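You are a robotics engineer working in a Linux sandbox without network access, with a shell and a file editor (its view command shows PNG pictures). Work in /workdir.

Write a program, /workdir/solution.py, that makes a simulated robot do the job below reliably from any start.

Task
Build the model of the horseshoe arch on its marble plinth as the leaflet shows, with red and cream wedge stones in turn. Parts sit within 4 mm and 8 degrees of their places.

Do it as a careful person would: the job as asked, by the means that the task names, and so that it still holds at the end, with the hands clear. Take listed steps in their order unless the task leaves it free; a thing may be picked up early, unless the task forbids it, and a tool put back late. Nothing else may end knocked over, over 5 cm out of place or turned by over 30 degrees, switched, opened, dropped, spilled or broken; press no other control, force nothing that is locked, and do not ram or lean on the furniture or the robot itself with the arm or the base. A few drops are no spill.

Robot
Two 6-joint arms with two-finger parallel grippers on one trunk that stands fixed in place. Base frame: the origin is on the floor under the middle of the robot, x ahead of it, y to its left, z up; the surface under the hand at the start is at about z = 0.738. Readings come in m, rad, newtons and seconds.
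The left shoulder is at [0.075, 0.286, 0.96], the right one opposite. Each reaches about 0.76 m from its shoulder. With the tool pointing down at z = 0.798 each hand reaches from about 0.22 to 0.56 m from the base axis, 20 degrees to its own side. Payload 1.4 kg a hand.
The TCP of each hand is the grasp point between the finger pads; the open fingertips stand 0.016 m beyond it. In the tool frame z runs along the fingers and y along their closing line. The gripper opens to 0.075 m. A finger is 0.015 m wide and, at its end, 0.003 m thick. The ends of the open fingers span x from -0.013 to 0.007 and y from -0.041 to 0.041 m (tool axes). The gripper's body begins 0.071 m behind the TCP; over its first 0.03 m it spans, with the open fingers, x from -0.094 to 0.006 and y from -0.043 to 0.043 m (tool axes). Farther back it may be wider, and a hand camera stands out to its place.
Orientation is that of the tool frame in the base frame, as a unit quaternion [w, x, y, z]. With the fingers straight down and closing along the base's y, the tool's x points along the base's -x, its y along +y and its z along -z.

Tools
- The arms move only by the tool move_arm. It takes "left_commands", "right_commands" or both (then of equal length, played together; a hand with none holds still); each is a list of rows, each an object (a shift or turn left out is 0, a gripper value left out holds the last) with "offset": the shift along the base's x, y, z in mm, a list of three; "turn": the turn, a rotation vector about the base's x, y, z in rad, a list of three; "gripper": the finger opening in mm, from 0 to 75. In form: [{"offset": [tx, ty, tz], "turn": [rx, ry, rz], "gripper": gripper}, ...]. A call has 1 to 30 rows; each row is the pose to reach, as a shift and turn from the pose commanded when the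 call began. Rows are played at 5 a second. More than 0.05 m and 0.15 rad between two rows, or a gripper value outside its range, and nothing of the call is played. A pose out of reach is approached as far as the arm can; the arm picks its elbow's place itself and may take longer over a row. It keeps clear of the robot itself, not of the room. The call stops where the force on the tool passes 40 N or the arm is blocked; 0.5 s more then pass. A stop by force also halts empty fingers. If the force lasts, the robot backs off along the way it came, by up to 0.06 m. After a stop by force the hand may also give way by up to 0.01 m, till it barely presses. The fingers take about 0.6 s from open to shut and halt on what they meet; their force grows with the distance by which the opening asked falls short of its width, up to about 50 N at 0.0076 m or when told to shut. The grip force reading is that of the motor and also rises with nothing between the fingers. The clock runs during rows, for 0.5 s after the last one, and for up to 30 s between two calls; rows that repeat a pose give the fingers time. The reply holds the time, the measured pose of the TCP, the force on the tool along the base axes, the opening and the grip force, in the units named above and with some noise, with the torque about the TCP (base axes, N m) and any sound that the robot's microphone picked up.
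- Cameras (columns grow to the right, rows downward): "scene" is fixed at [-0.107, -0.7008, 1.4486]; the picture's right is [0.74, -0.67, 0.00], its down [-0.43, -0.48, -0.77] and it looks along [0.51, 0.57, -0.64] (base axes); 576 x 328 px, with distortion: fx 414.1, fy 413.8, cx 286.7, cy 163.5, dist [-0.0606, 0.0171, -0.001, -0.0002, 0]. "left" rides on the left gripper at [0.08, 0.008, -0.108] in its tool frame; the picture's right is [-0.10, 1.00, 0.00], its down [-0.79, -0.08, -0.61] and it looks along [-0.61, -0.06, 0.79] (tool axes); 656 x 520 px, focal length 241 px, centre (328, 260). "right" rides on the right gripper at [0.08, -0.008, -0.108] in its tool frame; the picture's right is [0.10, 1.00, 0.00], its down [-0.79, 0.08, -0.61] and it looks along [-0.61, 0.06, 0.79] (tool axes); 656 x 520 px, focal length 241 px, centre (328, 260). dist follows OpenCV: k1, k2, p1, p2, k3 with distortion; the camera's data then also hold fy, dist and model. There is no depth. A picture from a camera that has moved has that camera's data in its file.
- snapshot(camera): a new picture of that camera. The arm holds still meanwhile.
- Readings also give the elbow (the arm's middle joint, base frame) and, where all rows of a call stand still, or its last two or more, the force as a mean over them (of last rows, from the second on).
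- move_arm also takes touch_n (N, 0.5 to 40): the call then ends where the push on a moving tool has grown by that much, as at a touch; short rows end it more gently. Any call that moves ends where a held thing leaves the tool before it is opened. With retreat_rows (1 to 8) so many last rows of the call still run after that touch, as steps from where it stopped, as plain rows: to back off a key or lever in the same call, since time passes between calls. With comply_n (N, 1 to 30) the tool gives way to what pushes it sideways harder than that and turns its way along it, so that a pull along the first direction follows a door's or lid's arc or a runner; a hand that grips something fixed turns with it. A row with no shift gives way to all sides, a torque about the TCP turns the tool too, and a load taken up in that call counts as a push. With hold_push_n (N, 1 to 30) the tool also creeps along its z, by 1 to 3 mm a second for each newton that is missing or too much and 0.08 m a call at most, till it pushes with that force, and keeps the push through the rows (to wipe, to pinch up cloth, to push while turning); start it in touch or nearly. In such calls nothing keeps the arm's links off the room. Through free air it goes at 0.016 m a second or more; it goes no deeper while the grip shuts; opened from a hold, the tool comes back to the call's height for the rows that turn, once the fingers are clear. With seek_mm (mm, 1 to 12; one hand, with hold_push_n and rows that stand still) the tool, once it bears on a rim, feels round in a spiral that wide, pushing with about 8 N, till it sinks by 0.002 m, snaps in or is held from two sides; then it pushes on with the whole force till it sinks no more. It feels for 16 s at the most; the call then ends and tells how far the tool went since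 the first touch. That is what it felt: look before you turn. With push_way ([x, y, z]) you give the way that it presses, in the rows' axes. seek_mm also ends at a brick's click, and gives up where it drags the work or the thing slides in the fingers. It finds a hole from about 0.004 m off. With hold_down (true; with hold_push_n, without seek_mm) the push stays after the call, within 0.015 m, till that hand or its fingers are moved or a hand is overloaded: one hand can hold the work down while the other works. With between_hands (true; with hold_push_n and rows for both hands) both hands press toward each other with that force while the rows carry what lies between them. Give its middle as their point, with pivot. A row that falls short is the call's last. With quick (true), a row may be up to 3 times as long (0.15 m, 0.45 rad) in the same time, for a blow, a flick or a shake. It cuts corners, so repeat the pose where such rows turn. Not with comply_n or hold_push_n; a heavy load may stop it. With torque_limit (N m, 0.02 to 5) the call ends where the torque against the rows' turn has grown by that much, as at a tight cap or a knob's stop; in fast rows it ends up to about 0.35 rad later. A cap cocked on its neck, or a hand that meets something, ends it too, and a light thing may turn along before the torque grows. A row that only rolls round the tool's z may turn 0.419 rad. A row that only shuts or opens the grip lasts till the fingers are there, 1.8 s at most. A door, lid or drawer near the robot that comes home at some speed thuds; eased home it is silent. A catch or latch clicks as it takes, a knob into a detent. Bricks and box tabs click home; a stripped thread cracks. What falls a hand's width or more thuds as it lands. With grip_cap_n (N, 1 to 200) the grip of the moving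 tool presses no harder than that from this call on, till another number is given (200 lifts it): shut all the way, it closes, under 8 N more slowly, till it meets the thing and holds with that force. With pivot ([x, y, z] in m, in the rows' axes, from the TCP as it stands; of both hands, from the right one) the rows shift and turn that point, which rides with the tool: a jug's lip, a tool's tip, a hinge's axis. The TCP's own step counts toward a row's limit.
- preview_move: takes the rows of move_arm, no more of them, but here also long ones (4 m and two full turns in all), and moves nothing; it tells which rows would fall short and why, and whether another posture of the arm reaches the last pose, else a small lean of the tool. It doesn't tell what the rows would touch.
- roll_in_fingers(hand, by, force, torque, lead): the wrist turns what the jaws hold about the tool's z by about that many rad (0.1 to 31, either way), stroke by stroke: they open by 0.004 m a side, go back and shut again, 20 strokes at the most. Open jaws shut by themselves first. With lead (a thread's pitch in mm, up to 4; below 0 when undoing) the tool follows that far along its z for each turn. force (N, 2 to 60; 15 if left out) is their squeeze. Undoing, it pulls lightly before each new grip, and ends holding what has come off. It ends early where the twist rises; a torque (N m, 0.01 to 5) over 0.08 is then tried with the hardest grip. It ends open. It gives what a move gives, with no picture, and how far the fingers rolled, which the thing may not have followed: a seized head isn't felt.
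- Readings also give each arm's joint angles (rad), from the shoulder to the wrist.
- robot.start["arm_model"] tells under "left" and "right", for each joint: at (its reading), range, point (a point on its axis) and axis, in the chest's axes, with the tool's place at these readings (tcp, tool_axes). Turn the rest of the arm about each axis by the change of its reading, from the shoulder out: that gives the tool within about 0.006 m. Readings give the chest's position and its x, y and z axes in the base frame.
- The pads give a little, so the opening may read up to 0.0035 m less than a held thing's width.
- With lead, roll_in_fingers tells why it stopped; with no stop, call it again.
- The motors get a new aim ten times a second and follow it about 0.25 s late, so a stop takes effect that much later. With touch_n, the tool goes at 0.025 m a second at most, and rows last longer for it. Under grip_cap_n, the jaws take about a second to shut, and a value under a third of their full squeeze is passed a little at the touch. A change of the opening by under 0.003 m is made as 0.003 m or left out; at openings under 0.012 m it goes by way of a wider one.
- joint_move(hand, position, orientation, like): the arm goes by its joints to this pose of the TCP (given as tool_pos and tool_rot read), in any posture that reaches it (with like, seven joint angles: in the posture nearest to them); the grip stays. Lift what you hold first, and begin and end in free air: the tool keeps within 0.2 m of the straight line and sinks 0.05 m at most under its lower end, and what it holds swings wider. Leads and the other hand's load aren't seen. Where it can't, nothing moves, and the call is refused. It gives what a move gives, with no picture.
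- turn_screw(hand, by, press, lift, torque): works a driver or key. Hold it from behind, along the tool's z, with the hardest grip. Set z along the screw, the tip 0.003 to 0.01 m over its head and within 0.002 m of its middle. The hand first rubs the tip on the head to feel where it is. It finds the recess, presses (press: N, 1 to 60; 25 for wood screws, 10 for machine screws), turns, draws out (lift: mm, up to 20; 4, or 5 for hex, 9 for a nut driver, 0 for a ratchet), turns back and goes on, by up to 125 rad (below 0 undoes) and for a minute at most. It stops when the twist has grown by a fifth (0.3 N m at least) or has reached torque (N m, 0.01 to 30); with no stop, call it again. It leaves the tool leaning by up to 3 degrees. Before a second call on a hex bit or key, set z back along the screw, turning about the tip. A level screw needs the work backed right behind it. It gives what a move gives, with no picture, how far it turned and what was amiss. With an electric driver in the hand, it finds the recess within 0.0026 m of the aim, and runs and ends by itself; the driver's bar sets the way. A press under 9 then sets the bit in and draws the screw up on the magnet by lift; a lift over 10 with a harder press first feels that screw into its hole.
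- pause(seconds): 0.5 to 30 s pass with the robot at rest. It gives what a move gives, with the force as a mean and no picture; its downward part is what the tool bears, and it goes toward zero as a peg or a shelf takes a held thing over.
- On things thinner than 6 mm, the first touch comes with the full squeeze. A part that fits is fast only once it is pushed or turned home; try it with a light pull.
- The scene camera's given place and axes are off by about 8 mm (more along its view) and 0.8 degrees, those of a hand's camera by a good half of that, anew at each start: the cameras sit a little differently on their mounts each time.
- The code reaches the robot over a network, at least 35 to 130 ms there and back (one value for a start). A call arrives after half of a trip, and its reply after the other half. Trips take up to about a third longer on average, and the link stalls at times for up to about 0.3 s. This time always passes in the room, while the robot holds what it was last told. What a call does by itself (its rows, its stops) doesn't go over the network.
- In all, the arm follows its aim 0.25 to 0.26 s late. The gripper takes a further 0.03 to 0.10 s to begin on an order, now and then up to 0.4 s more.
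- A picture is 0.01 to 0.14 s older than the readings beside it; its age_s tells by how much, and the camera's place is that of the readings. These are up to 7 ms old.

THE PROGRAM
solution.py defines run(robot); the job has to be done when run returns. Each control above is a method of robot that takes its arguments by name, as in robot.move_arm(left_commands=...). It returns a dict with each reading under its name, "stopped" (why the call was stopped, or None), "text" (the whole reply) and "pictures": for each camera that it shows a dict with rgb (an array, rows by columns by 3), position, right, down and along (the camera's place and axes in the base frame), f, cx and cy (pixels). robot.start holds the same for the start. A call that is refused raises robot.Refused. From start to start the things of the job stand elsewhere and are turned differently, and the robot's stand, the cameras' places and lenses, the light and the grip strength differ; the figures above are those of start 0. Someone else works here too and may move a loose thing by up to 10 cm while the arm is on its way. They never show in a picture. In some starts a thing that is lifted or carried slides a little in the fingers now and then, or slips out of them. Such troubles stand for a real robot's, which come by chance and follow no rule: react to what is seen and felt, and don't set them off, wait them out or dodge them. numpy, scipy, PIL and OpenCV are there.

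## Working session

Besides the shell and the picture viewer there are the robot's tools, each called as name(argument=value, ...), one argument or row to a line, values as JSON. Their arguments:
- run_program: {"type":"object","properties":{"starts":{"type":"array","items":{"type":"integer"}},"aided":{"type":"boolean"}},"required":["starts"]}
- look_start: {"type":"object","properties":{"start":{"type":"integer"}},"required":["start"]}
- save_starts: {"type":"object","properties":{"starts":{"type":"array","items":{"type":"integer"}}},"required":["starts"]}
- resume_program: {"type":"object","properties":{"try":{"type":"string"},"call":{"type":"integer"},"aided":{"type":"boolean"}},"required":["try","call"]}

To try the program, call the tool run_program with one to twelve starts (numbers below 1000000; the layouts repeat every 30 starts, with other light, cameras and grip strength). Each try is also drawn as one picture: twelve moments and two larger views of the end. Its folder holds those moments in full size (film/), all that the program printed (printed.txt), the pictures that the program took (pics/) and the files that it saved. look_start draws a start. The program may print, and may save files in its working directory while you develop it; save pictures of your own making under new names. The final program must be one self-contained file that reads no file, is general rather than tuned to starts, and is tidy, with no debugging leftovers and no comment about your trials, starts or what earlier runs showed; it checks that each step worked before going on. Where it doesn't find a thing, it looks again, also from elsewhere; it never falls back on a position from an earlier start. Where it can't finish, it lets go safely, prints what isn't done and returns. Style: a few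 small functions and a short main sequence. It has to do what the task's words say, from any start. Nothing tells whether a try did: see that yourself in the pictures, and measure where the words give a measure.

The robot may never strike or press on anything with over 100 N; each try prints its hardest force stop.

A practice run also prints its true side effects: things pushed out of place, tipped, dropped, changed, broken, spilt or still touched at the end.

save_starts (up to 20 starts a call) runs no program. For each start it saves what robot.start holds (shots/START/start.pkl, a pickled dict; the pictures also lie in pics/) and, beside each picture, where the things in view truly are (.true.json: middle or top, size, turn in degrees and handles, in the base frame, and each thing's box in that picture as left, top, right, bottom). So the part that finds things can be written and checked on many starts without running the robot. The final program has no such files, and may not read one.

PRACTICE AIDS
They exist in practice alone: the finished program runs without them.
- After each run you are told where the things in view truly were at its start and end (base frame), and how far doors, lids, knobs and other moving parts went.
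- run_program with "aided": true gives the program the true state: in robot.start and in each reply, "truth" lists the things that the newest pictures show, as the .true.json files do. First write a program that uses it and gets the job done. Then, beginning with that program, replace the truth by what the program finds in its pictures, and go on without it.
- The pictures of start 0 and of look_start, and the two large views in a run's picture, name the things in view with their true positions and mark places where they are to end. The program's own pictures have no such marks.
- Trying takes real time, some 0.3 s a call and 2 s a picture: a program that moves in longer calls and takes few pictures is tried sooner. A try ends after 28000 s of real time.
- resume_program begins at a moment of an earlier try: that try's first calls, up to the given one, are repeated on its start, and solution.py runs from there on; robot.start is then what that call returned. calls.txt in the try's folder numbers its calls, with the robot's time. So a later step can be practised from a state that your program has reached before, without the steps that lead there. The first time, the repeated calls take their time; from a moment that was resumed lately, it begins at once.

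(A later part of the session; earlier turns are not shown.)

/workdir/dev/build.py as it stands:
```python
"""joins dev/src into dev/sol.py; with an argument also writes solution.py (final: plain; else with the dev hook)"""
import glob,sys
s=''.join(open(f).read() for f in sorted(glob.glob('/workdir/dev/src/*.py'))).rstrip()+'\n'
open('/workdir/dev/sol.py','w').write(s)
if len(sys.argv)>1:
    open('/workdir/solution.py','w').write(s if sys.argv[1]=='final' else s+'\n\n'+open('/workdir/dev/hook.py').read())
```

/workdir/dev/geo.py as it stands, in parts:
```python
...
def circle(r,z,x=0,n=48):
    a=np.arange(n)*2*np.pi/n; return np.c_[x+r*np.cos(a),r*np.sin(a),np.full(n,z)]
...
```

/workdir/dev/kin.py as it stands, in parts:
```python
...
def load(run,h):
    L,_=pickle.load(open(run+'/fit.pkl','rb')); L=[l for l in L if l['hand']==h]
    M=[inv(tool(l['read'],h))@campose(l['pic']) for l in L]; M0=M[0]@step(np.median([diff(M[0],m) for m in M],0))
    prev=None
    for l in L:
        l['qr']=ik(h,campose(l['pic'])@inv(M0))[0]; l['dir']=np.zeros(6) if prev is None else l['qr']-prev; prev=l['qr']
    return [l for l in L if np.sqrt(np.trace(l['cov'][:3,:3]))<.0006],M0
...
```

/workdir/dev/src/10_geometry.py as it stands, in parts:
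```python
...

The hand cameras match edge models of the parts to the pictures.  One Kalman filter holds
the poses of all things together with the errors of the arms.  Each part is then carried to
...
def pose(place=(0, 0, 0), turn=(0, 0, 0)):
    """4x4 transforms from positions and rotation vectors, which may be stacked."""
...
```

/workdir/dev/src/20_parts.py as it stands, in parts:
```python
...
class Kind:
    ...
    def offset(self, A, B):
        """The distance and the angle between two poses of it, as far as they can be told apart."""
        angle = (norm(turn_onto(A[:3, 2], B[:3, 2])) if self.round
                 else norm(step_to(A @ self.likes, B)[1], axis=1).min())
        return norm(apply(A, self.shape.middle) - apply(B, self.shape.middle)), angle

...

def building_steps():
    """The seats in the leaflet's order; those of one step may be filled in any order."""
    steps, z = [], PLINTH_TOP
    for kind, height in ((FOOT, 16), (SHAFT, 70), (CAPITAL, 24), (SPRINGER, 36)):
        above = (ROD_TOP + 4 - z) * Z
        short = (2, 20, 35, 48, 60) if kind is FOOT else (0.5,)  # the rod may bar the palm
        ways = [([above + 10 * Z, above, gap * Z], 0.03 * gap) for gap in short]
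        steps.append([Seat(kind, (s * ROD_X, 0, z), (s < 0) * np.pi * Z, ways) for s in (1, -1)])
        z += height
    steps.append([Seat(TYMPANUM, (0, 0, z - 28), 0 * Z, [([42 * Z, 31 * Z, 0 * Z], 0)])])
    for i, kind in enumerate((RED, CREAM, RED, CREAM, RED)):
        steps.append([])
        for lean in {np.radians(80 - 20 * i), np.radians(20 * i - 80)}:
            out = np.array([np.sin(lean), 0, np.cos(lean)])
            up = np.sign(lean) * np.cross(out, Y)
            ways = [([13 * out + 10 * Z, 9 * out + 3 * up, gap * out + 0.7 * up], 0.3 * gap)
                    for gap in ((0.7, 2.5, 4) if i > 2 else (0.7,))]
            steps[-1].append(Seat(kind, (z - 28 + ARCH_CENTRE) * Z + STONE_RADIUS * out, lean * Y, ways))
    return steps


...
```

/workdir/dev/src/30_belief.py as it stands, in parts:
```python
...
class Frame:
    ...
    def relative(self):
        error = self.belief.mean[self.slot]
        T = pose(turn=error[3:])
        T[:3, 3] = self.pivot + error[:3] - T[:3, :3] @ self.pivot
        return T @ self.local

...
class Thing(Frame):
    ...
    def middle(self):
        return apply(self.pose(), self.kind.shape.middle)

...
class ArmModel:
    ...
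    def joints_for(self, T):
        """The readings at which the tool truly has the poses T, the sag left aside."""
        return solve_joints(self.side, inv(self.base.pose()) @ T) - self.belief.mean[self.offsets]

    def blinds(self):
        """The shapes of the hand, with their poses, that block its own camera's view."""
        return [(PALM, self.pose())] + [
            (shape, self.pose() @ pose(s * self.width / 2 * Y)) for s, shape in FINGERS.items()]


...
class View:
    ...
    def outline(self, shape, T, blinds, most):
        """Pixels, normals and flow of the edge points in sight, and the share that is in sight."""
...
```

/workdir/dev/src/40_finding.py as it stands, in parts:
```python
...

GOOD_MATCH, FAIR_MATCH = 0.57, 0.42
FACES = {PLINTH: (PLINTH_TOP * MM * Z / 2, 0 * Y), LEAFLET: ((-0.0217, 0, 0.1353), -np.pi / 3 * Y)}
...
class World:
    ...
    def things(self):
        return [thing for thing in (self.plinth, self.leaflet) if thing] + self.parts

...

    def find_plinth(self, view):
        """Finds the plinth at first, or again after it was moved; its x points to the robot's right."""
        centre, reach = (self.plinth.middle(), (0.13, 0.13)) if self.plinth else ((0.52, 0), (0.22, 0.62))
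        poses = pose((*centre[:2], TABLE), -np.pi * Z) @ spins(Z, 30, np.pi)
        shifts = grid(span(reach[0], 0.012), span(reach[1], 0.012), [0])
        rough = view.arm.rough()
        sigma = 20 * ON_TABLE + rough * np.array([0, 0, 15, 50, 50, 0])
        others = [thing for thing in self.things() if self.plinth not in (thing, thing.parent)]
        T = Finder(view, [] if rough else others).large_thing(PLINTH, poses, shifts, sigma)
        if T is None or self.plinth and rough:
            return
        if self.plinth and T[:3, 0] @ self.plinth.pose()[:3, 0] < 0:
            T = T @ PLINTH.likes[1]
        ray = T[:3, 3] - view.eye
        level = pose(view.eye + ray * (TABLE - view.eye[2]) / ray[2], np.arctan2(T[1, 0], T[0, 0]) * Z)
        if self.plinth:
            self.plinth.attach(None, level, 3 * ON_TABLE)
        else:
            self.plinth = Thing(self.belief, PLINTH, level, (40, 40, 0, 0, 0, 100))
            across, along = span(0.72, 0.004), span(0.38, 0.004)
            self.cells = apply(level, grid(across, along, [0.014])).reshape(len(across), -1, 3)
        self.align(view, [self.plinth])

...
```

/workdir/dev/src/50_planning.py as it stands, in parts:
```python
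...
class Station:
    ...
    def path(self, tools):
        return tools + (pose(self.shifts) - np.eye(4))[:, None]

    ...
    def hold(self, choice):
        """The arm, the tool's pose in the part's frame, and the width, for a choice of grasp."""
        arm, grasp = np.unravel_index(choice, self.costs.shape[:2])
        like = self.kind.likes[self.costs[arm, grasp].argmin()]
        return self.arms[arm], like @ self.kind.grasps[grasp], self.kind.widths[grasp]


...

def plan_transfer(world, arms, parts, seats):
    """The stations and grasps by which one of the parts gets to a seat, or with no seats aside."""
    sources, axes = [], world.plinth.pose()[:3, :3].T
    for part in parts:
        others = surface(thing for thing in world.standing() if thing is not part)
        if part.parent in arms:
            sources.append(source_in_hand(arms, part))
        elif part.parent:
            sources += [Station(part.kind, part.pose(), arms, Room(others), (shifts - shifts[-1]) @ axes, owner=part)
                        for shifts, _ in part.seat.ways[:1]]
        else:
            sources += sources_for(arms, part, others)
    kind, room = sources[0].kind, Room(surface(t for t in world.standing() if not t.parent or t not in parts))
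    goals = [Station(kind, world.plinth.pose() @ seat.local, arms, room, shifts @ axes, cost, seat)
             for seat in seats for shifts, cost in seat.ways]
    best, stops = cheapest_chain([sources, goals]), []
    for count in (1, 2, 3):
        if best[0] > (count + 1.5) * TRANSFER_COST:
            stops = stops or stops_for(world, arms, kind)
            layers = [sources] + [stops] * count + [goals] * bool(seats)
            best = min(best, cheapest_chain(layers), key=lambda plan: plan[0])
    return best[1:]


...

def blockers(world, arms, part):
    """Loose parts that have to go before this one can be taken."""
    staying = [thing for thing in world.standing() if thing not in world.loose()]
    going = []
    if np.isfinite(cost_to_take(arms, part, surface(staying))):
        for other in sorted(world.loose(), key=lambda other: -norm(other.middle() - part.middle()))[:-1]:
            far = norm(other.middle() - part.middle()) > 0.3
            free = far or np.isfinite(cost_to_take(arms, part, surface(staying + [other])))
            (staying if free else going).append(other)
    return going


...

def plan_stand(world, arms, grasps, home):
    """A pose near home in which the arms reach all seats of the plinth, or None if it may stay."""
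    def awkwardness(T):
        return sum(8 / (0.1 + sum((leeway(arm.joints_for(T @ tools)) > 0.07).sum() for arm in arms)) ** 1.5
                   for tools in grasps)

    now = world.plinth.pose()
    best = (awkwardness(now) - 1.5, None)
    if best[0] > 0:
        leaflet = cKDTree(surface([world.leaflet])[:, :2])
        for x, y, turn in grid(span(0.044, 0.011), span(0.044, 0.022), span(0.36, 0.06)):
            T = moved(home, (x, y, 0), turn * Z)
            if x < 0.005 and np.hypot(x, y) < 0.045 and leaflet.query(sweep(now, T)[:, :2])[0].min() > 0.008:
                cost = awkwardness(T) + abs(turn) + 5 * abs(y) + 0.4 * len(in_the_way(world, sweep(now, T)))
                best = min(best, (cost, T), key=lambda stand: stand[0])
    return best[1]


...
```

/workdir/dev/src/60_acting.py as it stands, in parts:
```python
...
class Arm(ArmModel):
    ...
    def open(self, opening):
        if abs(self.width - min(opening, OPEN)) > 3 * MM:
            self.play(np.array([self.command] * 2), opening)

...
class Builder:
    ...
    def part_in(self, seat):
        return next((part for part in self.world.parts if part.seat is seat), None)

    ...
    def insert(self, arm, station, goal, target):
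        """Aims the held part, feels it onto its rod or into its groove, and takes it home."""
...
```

View /workdir/start0/pics/000_scene.png

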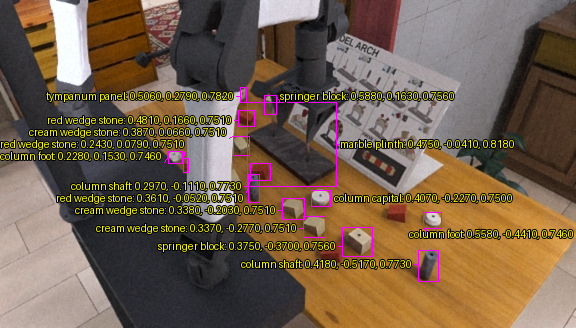

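```bash
cd /workdir && cat solution.py | head -60; cat dev/tp2.py; cat tmp/truth.py; ls runs | tail -5; ls runs/010_start46 | head; python - <<'E'
import json,glob
f=sorted(glob.glob('/workdir/shots/0/pics/*.true.json'))
print(f)
d=json.load(open(f[-1]))
print(json.dumps(d)[:3000])
E
```

```text
import sys; sys.path.insert(0,'/workdir/dev')
from base import *
SURVEY=[(-.5,.33,1.04,.35,0),(-.1,.26,1.03,0,.3),(.1,.35,1.06,.5,0),(.25,.3,1.03,.25,-.5),(.9,.3,1.04,.25,.3),(.6,.36,1.08,.5,0),(.75,.46,.98,.4,0),(.3,.46,.98,.4,0),(-.15,.46,.98,.4,0)]
def run(robot):
    g=Rig(robot)
    park=lambda h:g.jmove(h,aim(h,[0.25,0.45*SIDE[h],1.02],0.1),hold=0)
    park('right')
    for h,s in SIDE.items():
        for az,r,z,tilt,roll in SURVEY:
            g.jmove(h,aim(h,[.06+r*np.cos(az),s*(.3-r*np.sin(az)),z],tilt,-s*roll)); g.snap(h,'survey')
        park(h)
    g.log[0]['start']={k:v for k,v in robot.start.items()}
    g.save()
"""per-picture detection rates against the replay's final world"""
from tp import *
from collections import defaultdict
M=defaultdict(list); R=defaultdict(lambda:[0,0,0,0]); FP=[]; crops=[]
for run in sys.argv[2:]:
    L=pickle.load(open(f'/workdir/runs/{run}/log.pkl','rb')); w=World()
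    st=L[0].get('start') or pickle.load(open(f"/workdir/shots/{run.split('start')[1]}/start.pkl",'rb'))
    arms={h:ArmModel(w.belief,h,st) for h in SIDES}
    order=[5,4,3,2,1,0,6,7,8,14,13,12,11,10,9,15,16,17] if run[:3]=='010' else range(len(L))
    if run=='010_start37': order=[9,10,11,12,13,14,15,16,17,6,5,4,3,2,1,0,7,8]
    for i in order: w.observe(arms[L[i]['hand']],L[i]['pic'],True)
    for i in list(order)[:30]:
        l=L[i]; arms[l['hand']].note_picture(l['pic']); v=View(l['pic'],arms[l['hand']]); w.align(v,w.things())
        for t in w.things():
            if t.match is not None and t.share>(.8 if t in w.parts else .3) and (t not in w.parts or v.within_range(t.middle(),.85) and t.confirmed()): M[t.kind.name].append(t.match)
        f=Finder(v,w.things())
        for c,p in f.blobs(w.cells):
            r=f.part(c,p,False)
            if r[3]>.7: FP.append(r[0])
        f=Finder(v,[w.plinth,w.leaflet]); B=list(f.blobs(w.cells))
        for t in w.parts:
            if t.match is None or t.share<.95 or not v.within_range(t.middle(),.85) or not t.confirmed(): continue
            rs=[f.part(c,p,False) for c,p in B if norm(np.cross(p-t.middle(),unit(p-v.eye)))<t.kind.shape.radius and c==t.kind.colour]
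            if not rs: k=1
            else:
                r=next((r for r in rs if r[0]>GOOD_MATCH),None)
                k=2 if r is None else 0 if r[1] is t.kind and min(norm(step_to(r[2]@s,t.pose())[1]) for s in t.kind.likes)<.2 else 3
            R[t.kind.name][k]+=1
            if k:
                u=v.project(t.middle()).astype(int); im=cv2.resize(np.pad(l['pic']['rgb'][...,::-1],((40,40),(40,40),(0,0)))[u[1]:u[1]+80,u[0]:u[0]+80],(160,160)); cv2.putText(im,f'{k} {t.match:.2f}'+(f' {r[1].name[:3]}{r[0]:.2f}' if k==3 else ''),(2,12),0,.45,(255,255,0)); crops.append(im)
np.set_printoptions(precision=2)
for k in M: print(k,np.percentile(M[k],[0,2,10,50]),'ok,noseed,low,wrong',R[k])
print('FP',len(FP),np.sort(FP)[-8:])
crops=crops[:36]; crops+=[np.zeros((160,160,3),np.uint8)]*(-len(crops)%12)
if crops: cv2.imwrite(f'/workdir/tmp/{sys.argv[1]}.png',np.vstack([np.hstack(crops[i:i+12]) for i in range(0,len(crops),12)]))
import json, pickle, numpy as np
def truth(i):
    out={}
    for c in ('scene','right','left'):
        d=json.load(open(f'/workdir/shots/{i}/pics/000_{c}.true.json'))
        for t in d['things']:
            out[(t['name'],tuple(t['centre']))]=t
    return list(out.values())
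if __name__=='__main__':
    from collections import Counter
    keys=set()
    for i in range(30):
        T=truth(i)
        for t in T: keys|=set(t)
        p=[t for t in T if t['name']=='marble plinth'][0]
        ty=[t for t in T if t['name'].startswith('tymp')]
        print(i,len(T),p['centre'],p['yaw'],p['size'],p['foot_top_z'], [(t['centre'][:2],t['yaw']) for t in ty])
    print(keys)
    S={}
    for i in range(30):
        for t in truth(i): S.setdefault(t['name'],Counter())[(tuple(t['size']),t['tilt'])]+=1
    for k,v in S.items(): print(k,v)
010_start43
010_start44
010_start46
010_start51
010_start55
calls.txt
film
film.png
log.pkl
pics
printed.txt
solution.py
['/workdir/shots/0/pics/000_left.true.json', '/workdir/shots/0/pics/000_right.true.json', '/workdir/shots/0/pics/000_scene.true.json']
{"time_s": 0.0, "things": [{"name": "marble plinth", "centre": [0.475, -0.041, 0.818], "size": [0.26, 0.1, 0.16], "yaw": 88.0, "tilt": 0, "foot_top_z": [0.738, 0.898], "box": [247, 102, 336, 186]}, {"name": "column foot", "centre": [0.228, 0.153, 0.746], "size": [0.039, 0.039, 0.016], "yaw": -4.0, "tilt": 0, "foot_top_z": [0.738, 0.754], "box": [168, 151, 182, 163]}, {"name": "column shaft", "centre": [0.297, -0.111, 0.773], "size": [0.024, 0.024, 0.07], "yaw": -164.0, "tilt": 0, "foot_top_z": [0.738, 0.808], "box": [248, 174, 259, 202]}, {"name": "column capital", "centre": [0.319, 0.173, 0.75], "size": [0.042, 0.042, 0.024], "yaw": 177.0, "tilt": 0, "foot_top_z": [0.738, 0.762]}, {"name": "springer block", "centre": [0.588, 0.163, 0.756], "size": [0.055, 0.03, 0.036], "yaw": 98.0, "tilt": 0, "foot_top_z": [0.738, 0.774], "box": [264, 95, 276, 114]}, {"name": "column foot", "centre": [0.558, -0.441, 0.746], "size": [0.039, 0.039, 0.016], "yaw": -87.0, "tilt": 0, "foot_top_z":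 [0.738, 0.754], "box": [423, 212, 441, 228]}, {"name": "column shaft", "centre": [0.418, -0.517, 0.773], "size": [0.024, 0.024, 0.07], "yaw": -31.0, "tilt": 0, "foot_top_z": [0.738, 0.808], "box": [418, 250, 438, 281]}, {"name": "column capital", "centre": [0.407, -0.227, 0.75], "size": [0.042, 0.042, 0.024], "yaw": -112.0, "tilt": 0, "foot_top_z": [0.738, 0.762], "box": [311, 190, 330, 206]}, {"name": "springer block", "centre": [0.375, -0.37, 0.756], "size": [0.055, 0.03, 0.036], "yaw": -90.0, "tilt": 0, "foot_top_z": [0.738, 0.774], "box": [342, 227, 372, 256]}, {"name": "tympanum panel", "centre": [0.506, 0.279, 0.782], "size": [0.123, 0.037, 0.089], "yaw": 20.0, "tilt": 0, "foot_top_z": [0.738, 0.827], "box": [240, 87, 246, 102]}, {"name": "red wedge stone", "centre": [0.243, 0.079, 0.751], "size": [0.033, 0.03, 0.039], "yaw": -70.0, "tilt": 80, "foot_top_z": [0.731, 0.77], "box": [183, 158, 188, 172]}, {"name": "cream wedge stone", "centre": [0.338, -0.203, 0.751], "size": [0.033, 0.03, 0.039], "yaw": -78.0, "tilt": 80, "foot_top_z": [0.731, 0.77], "box": [282, 198, 304, 219]}, {"name": "red wedge stone", "centre": [0.481, 0.166, 0.751], "size": [0.033, 0.03, 0.039], "yaw": -64.0, "tilt": 80, "foot_top_z": [0.731, 0.77], "box": [238, 110, 254, 126]}, {"name": "cream wedge stone", "centre": [0.337, -0.277, 0.751], "size": [0.033, 0.03, 0.039], "yaw": -79.0, "tilt": 80, "foot_top_z": [0.731, 0.77], "box": [303, 216, 325, 237]}, {"name": "red wedge stone", "centre": [0.361, -0.052, 0.751], "size": [0.033, 0.03, 0.039], "yaw": -58.0, "tilt": 80, "foot_top_z": [0.731, 0.77], "box": [250, 163, 270, 180]}, {"name": "cream wedge stone", "centre": [0.387, 0.066, 0.751], "size": [0.033, 0.03, 0.039], "yaw": -92.0, "tilt": 80, "foot_top_z": [0.731, 0.77], "box": [233, 136, 249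, 155]}]}
```

```bash
cd /workdir && head -20 runs/010_start46/calls.txt | cut -c1-200; cat > dev/hook.py <<'E'
import sys as _sys
_sys.path.insert(0, '/workdir/dev')
import hooks as _hooks
run = _hooks.install(globals())
E
cat > dev/hooks.py <<'E'
"""dev only: logging, overlays, checkpoints"""
import os,time,pickle,traceback,json,io,types,sys
import numpy as np, cv2
from numpy.linalg import norm,inv
np.set_printoptions(precision=1,suppress=True,linewidth=200)

def named(G):
    d={k:v for k,v in G.items() if isinstance(v,type) and v.__module__==G['__name__'] or isinstance(v,(G['Kind'],G['Shape']))}
    for k,v in list(d.items()):
        if isinstance(v,G['Kind']): d[k+'.shape']=v.shape
    return d
def dump(G,obj,path,robot):
    ids={id(v):k for k,v in named(G).items()}; ids[id(robot)]='robot'
    ids.update({id(s):f'seat{i}' for i,s in enumerate(obj.seats)})
    class P(pickle.Pickler):
        def persistent_id(self,o): return ids.get(id(o))
    with open(path,'wb') as f: P(f).dump(obj)
def load(G,path,robot=None):
    d=named(G); d['robot']=robot
    d.update({f'seat{i}':s for i,s in enumerate(s for st in G['building_steps']() for s in st)})
    class U(pickle.Unpickler):
        def persistent_load(self,k): return d[k]
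    return U(open(path,'rb')).load()
def short(kind): return kind.name.replace('column ','').split()[0]
def overlay(G,world,view,rgb,scale=2):
    im=cv2.resize(np.ascontiguousarray(rgb[...,::-1]),None,fx=scale,fy=scale,interpolation=cv2.INTER_CUBIC)
    shapes=[(t,t.kind.shape,inv(t.pose())) for t in world.things()]
    hand=[(s,inv(T)) for s,T in view.arm.blinds()]
    for t in world.things():
        px=view.outline(t.kind.shape,t.pose(),hand+[(s,b) for o,s,b in shapes if o is not t],300)[0]
        c=(0,255,0) if (t.match or 0)>G['GOOD_MATCH'] else (0,255,255) if (t.match or 0)>G['FAIR_MATCH'] else (255,0,255)
        for u,v in (px+.5)*scale-.5: cv2.circle(im,(int(round(u*4)),int(round(v*4))),2,c,-1,cv2.LINE_AA,2)
        if len(px): cv2.putText(im,f"{short(t.kind)[:3]}{int(100*(t.match or 0))}",tuple(int(x) for x in px[px[:,1].argmin()]*scale-(20,6)),0,.4,c)
    return im

class Proxy:
    def __init__(self,robot):
        self.r=robot; self.start=robot.start; self.Refused=robot.Refused; self.n=0; self.pics=0; self.t=robot.start['time']; self.last=None; self.truth={}
        self.rec=open('replies.pkl','wb'); pickle.dump(robot.start,self.rec)
    def __getattr__(self,name):
        def call(**kw):
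            self.n+=1
            r=getattr(self.r,name)(**kw); self.last=r; self.t=r.get('time',self.t)
            if r.get('pictures'): self.pics+=1
            if r.get('truth'): self.truth=r['truth']
            pickle.dump((self.n,name,kw,{k:({c:{a:b for a,b in p.items() if a!='rgb'} for c,p in v.items()} if k=='pictures' else v) for k,v in r.items()}),self.rec); self.rec.flush()
            return r
        return call

def install(G):
    B=G['Builder']; real=G['run']; S=types.SimpleNamespace(robot=None,depth=0,t0=time.time(),b=None)
    cfg=json.load(open('/workdir/dev/cfg.json'))
    def log(*a):
        with open('log.txt','a') as f: print(f"{S.robot.n:4d} {S.robot.t:5.0f} {time.process_time():4.0f} "+' '*S.depth,*a,file=f)
    G['log']=log
    def show(a):
        if isinstance(a,G['Station']): return f"St({short(a.kind)} {(a.pose[:3,3]*1e3).round()}{' wide' if a.wide else ''})"
        if isinstance(a,G['Thing']): return f"{short(a.kind)}{(a.middle()[:2]*1e3).round()}"
        if isinstance(a,G['Seat']): return f"seat{S.b.seats.index(a)}"
        if isinstance(a,G['ArmModel']): return a.hand
        if isinstance(a,np.ndarray): return str(((a[:3,3] if a.ndim==2 else a)*1e3).round())
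        if isinstance(a,(list,tuple)): return '['+' '.join(map(show,a))+']'
        if isinstance(a,(float,np.floating)): return f'{a:.4g}'
        if isinstance(a,(int,str,bool,np.integer,np.bool_,type(None))): return str(a)
        return '.'
    def trace(owner,name,extra=None):
        f=owner[name] if isinstance(owner,dict) else getattr(owner,name,None)
        if f is None: return
        def g(*a,**k):
            log(name,*[show(x) for x in a if show(x)!='.'],extra(*a) if extra else ''); S.depth+=1
            try:
                r=f(*a,**k)
                if r is not None and show(r)!='.': log('->',show(r))
                return r
            except G['Setback'] as e:
                if not getattr(e,'logged',0): log('!! SETBACK',e); e.logged=1
                raise
            finally: S.depth-=1
        if isinstance(owner,dict): owner[name]=g
        else: setattr(owner,name,g)
    def grasp(b,st,ch,*_):
        arm,g,w=st.hold(ch); T=st.pose@g
        return f"{arm.hand} tilt {np.degrees(np.arccos(-T[2,2])):.0f} grip {G['apply'](g,G['PINCH'])*1e3} w{w*1e3:.0f} cost {st.costs.min(2).ravel()[ch]:.1f} q {np.degrees(arm.joints_for(T)).round()}"
    for n in cfg.get('trace',[]): trace(B,n,grasp if n in('pick','place') else None)
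    for n in ('plan_transfer','plan_stand','blockers'): trace(G,n)
    for n in ('forget','find_plinth'): trace(G['World'],n)
    look=B.look
    def look2(self,arm,*a,**k):
        v=look(self,arm,*a,**k); w=self.world; sh,tu=G['step_to'](arm.goal,arm.pose())
        near=sorted([t for t in w.parts if t.match is not None],key=lambda t:norm(t.middle()-arm.pose()[:3,3]))[:2]
        low=[t for t in w.things() if t.match is not None and t.match<G['FAIR_MATCH'] and t.share>.5]
        f=lambda t:f"{short(t.kind)[:3]} {t.match:.2f}/{t.share:.1f}"
        log(f"pic{S.robot.pics} {arm.hand[0]} off {sh*1e3} {(tu*1e3).round()} w{arm.width*1e3:.1f} n{len(w.parts)}",*[f(t) for t in ([w.plinth] if w.plinth and w.plinth.match else [])+near],'LOW' if low else '',*[show(t) for t in low],
            f"load {w.belief.mean[arm.load.slot]*1e3}" if arm.load else '')
        if cfg.get('overlay',1):
            os.makedirs('ov',exist_ok=True); cv2.imwrite(f'ov/{S.robot.pics:03d}.jpg',overlay(G,w,v,S.robot.last['pictures'][arm.hand]['rgb']),[1,88])
        return v
    B.look=look2
    adv=B.advance
    def adv2(self):
        S.b=self; os.makedirs('state',exist_ok=True); dump(G,self,f'state/{S.robot.n}.pkl',S.robot); log('== advance')
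        done=sum(p.seat is not None for p in self.world.parts)
        if done>=cfg.get('stop_after',99) or os.path.exists('/workdir/STOP') or os.path.exists('STOP') or S.robot.t>cfg.get('max_time',6000): raise KeyboardInterrupt
        return adv(self)
    B.advance=adv2
    init=B.__init__
    def init2(self,robot):
        if cfg.get('state') and robot.start['time']>0:
            self.__dict__.update(load(G,cfg['state'],robot).__dict__); robot.n=int(os.path.basename(cfg['state'])[:-4])
            if cfg.get('patch'): exec(cfg['patch'],G,{'self':self})
        else: init(self,robot)
        S.b=self
    B.__init__=init2
    def run(robot):
        S.robot=Proxy(robot); cv2.setNumThreads(1)
        said=[]; G['print']=lambda *a:(said.append(' '.join(map(str,a))),log('PRINT',*a))
        try: real(S.robot)
        except KeyboardInterrupt: said.append('stopped by dev')
        except Exception: log(traceback.format_exc()); said.append(traceback.format_exc()[-500:])
        for i,s in enumerate(S.b.seats):
            p=S.b.part_in(s)
            if p: log('END seat',i,short(p.kind),(G['apply'](p.relative(),p.kind.shape.middle)-G['apply'](s.local,p.kind.shape.middle))*1e3,np.degrees(p.kind.offset(p.relative(),s.local)[1]).round(1))
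        print(f"{len(said)-1} setbacks; calls {S.robot.n} pics {S.robot.pics} cpu {time.process_time():.0f} real {time.time()-S.t0:.0f};",said[-1] if said else '')
    return run
E
cat > dev/cfg.json <<'E'
{"stop_after":2,"max_time":600,"trace":["survey","search","look_at","steer","pick","place","insert","set_aside","make_room","pull_rod","draw_plinth_near","fetch_shut_in"]}
E
export OMP_NUM_THREADS=1; python dev/build.py x && cd dev && time python -c "import sol"
```

```text
1 2.6 s move_arm
2 4.4 s move_arm
3 4.5 s snapshot
4 6.1 s move_arm
5 6.2 s snapshot
6 8.2 s move_arm
7 8.2 s snapshot
8 10.1 s move_arm
9 10.1 s snapshot
10 11.9 s move_arm
11 12.0 s snapshot
12 13.6 s move_arm
13 13.7 s snapshot
14 15.5 s move_arm
15 15.6 s snapshot
16 17.6 s move_arm
17 17.7 s snapshot
18 19.7 s move_arm
19 19.8 s snapshot
20 22.0 s move_arm
real	0m0.529s
user	0m0.411s
sys	0m0.058s
```

run_program(
  starts=[9],
  aided=true,
)

```text
start 9: the program ran to its end; ended at 227 s after 97 calls; force stops 0; side effects: none; picture: runs/014_start9/film.png
truly, at the start (base frame, m): marble plinth middle [0.461, 0.027, 0.817], turned -94.0 degrees; column foot middle [0.489, 0.412, 0.745], turned -171.0 degrees; column shaft middle [0.408, 0.278, 0.772], turned 12.0 degrees; column capital middle [0.479, 0.278, 0.749], turned -117.0 degrees; springer block middle [0.331, 0.131, 0.755], turned 172.0 degrees; column foot middle [0.333, -0.327, 0.745], turned -49.0 degrees; column shaft middle [0.465, -0.412, 0.772], turned 92.0 degrees; column capital middle [0.34, -0.246, 0.749], turned 106.0 degrees; springer block middle [0.444, -0.318, 0.755], turned 146.0 degrees; tympanum panel middle [0.244, 0.443, 0.781], turned -82.0 degrees; red wedge stone middle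 [0.251, 0.19, 0.749], turned -93.0 degrees; cream wedge stone middle [0.33, -0.025, 0.749], turned -56.0 degrees; red wedge stone middle [0.423, 0.35, 0.749], turned -102.0 degrees; cream wedge stone middle [0.38, -0.156, 0.749], turned -89.0 degrees; red wedge stone middle [0.262, 0.007, 0.749], turned -76.0 degrees; cream wedge stone middle [0.316, 0.228, 0.749], turned -58.0 degrees
truly, at the end (base frame, m): marble plinth middle [0.461, 0.027, 0.817], turned -94.0 degrees; column foot middle [0.465, 0.098, 0.767], turned 170.0 degrees; column shaft middle [0.408, 0.278, 0.772], turned 12.0 degrees; column capital middle [0.479, 0.278, 0.749], turned -117.0 degrees; springer block middle [0.331, 0.131, 0.755], turned 172.0 degrees; column foot middle [0.457, -0.045, 0.767], turned -146.0 degrees; column shaft middle [0.465, -0.412, 0.772], turned 92.0 degrees; column capital middle [0.34, -0.246, 0.749], turned 106.0 degrees; springer block middle [0.444, -0.318, 0.755], turned 146.0 degrees; tympanum panel middle [0.244, 0.443, 0.781], turned -82.0 degrees; red wedge stone middle [0.251, 0.19, 0.749], turned -93.0 degrees; cream wedge stone middle [0.33, -0.025, 0.749], turned -56.0 degrees; red wedge stone middle [0.423, 0.35, 0.749], turned -102.0 degrees; cream wedge stone middle [0.38, -0.156, 0.749], turned -89.0 degrees; red wedge stone middle [0.262, 0.007, 0.749], turned -76.0 degrees; cream wedge stone middle [0.316, 0.228, 0.749], turned -58.0 degrees
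0 setbacks; calls 97 pics 40 cpu 34 real 201; stopped by dev
```

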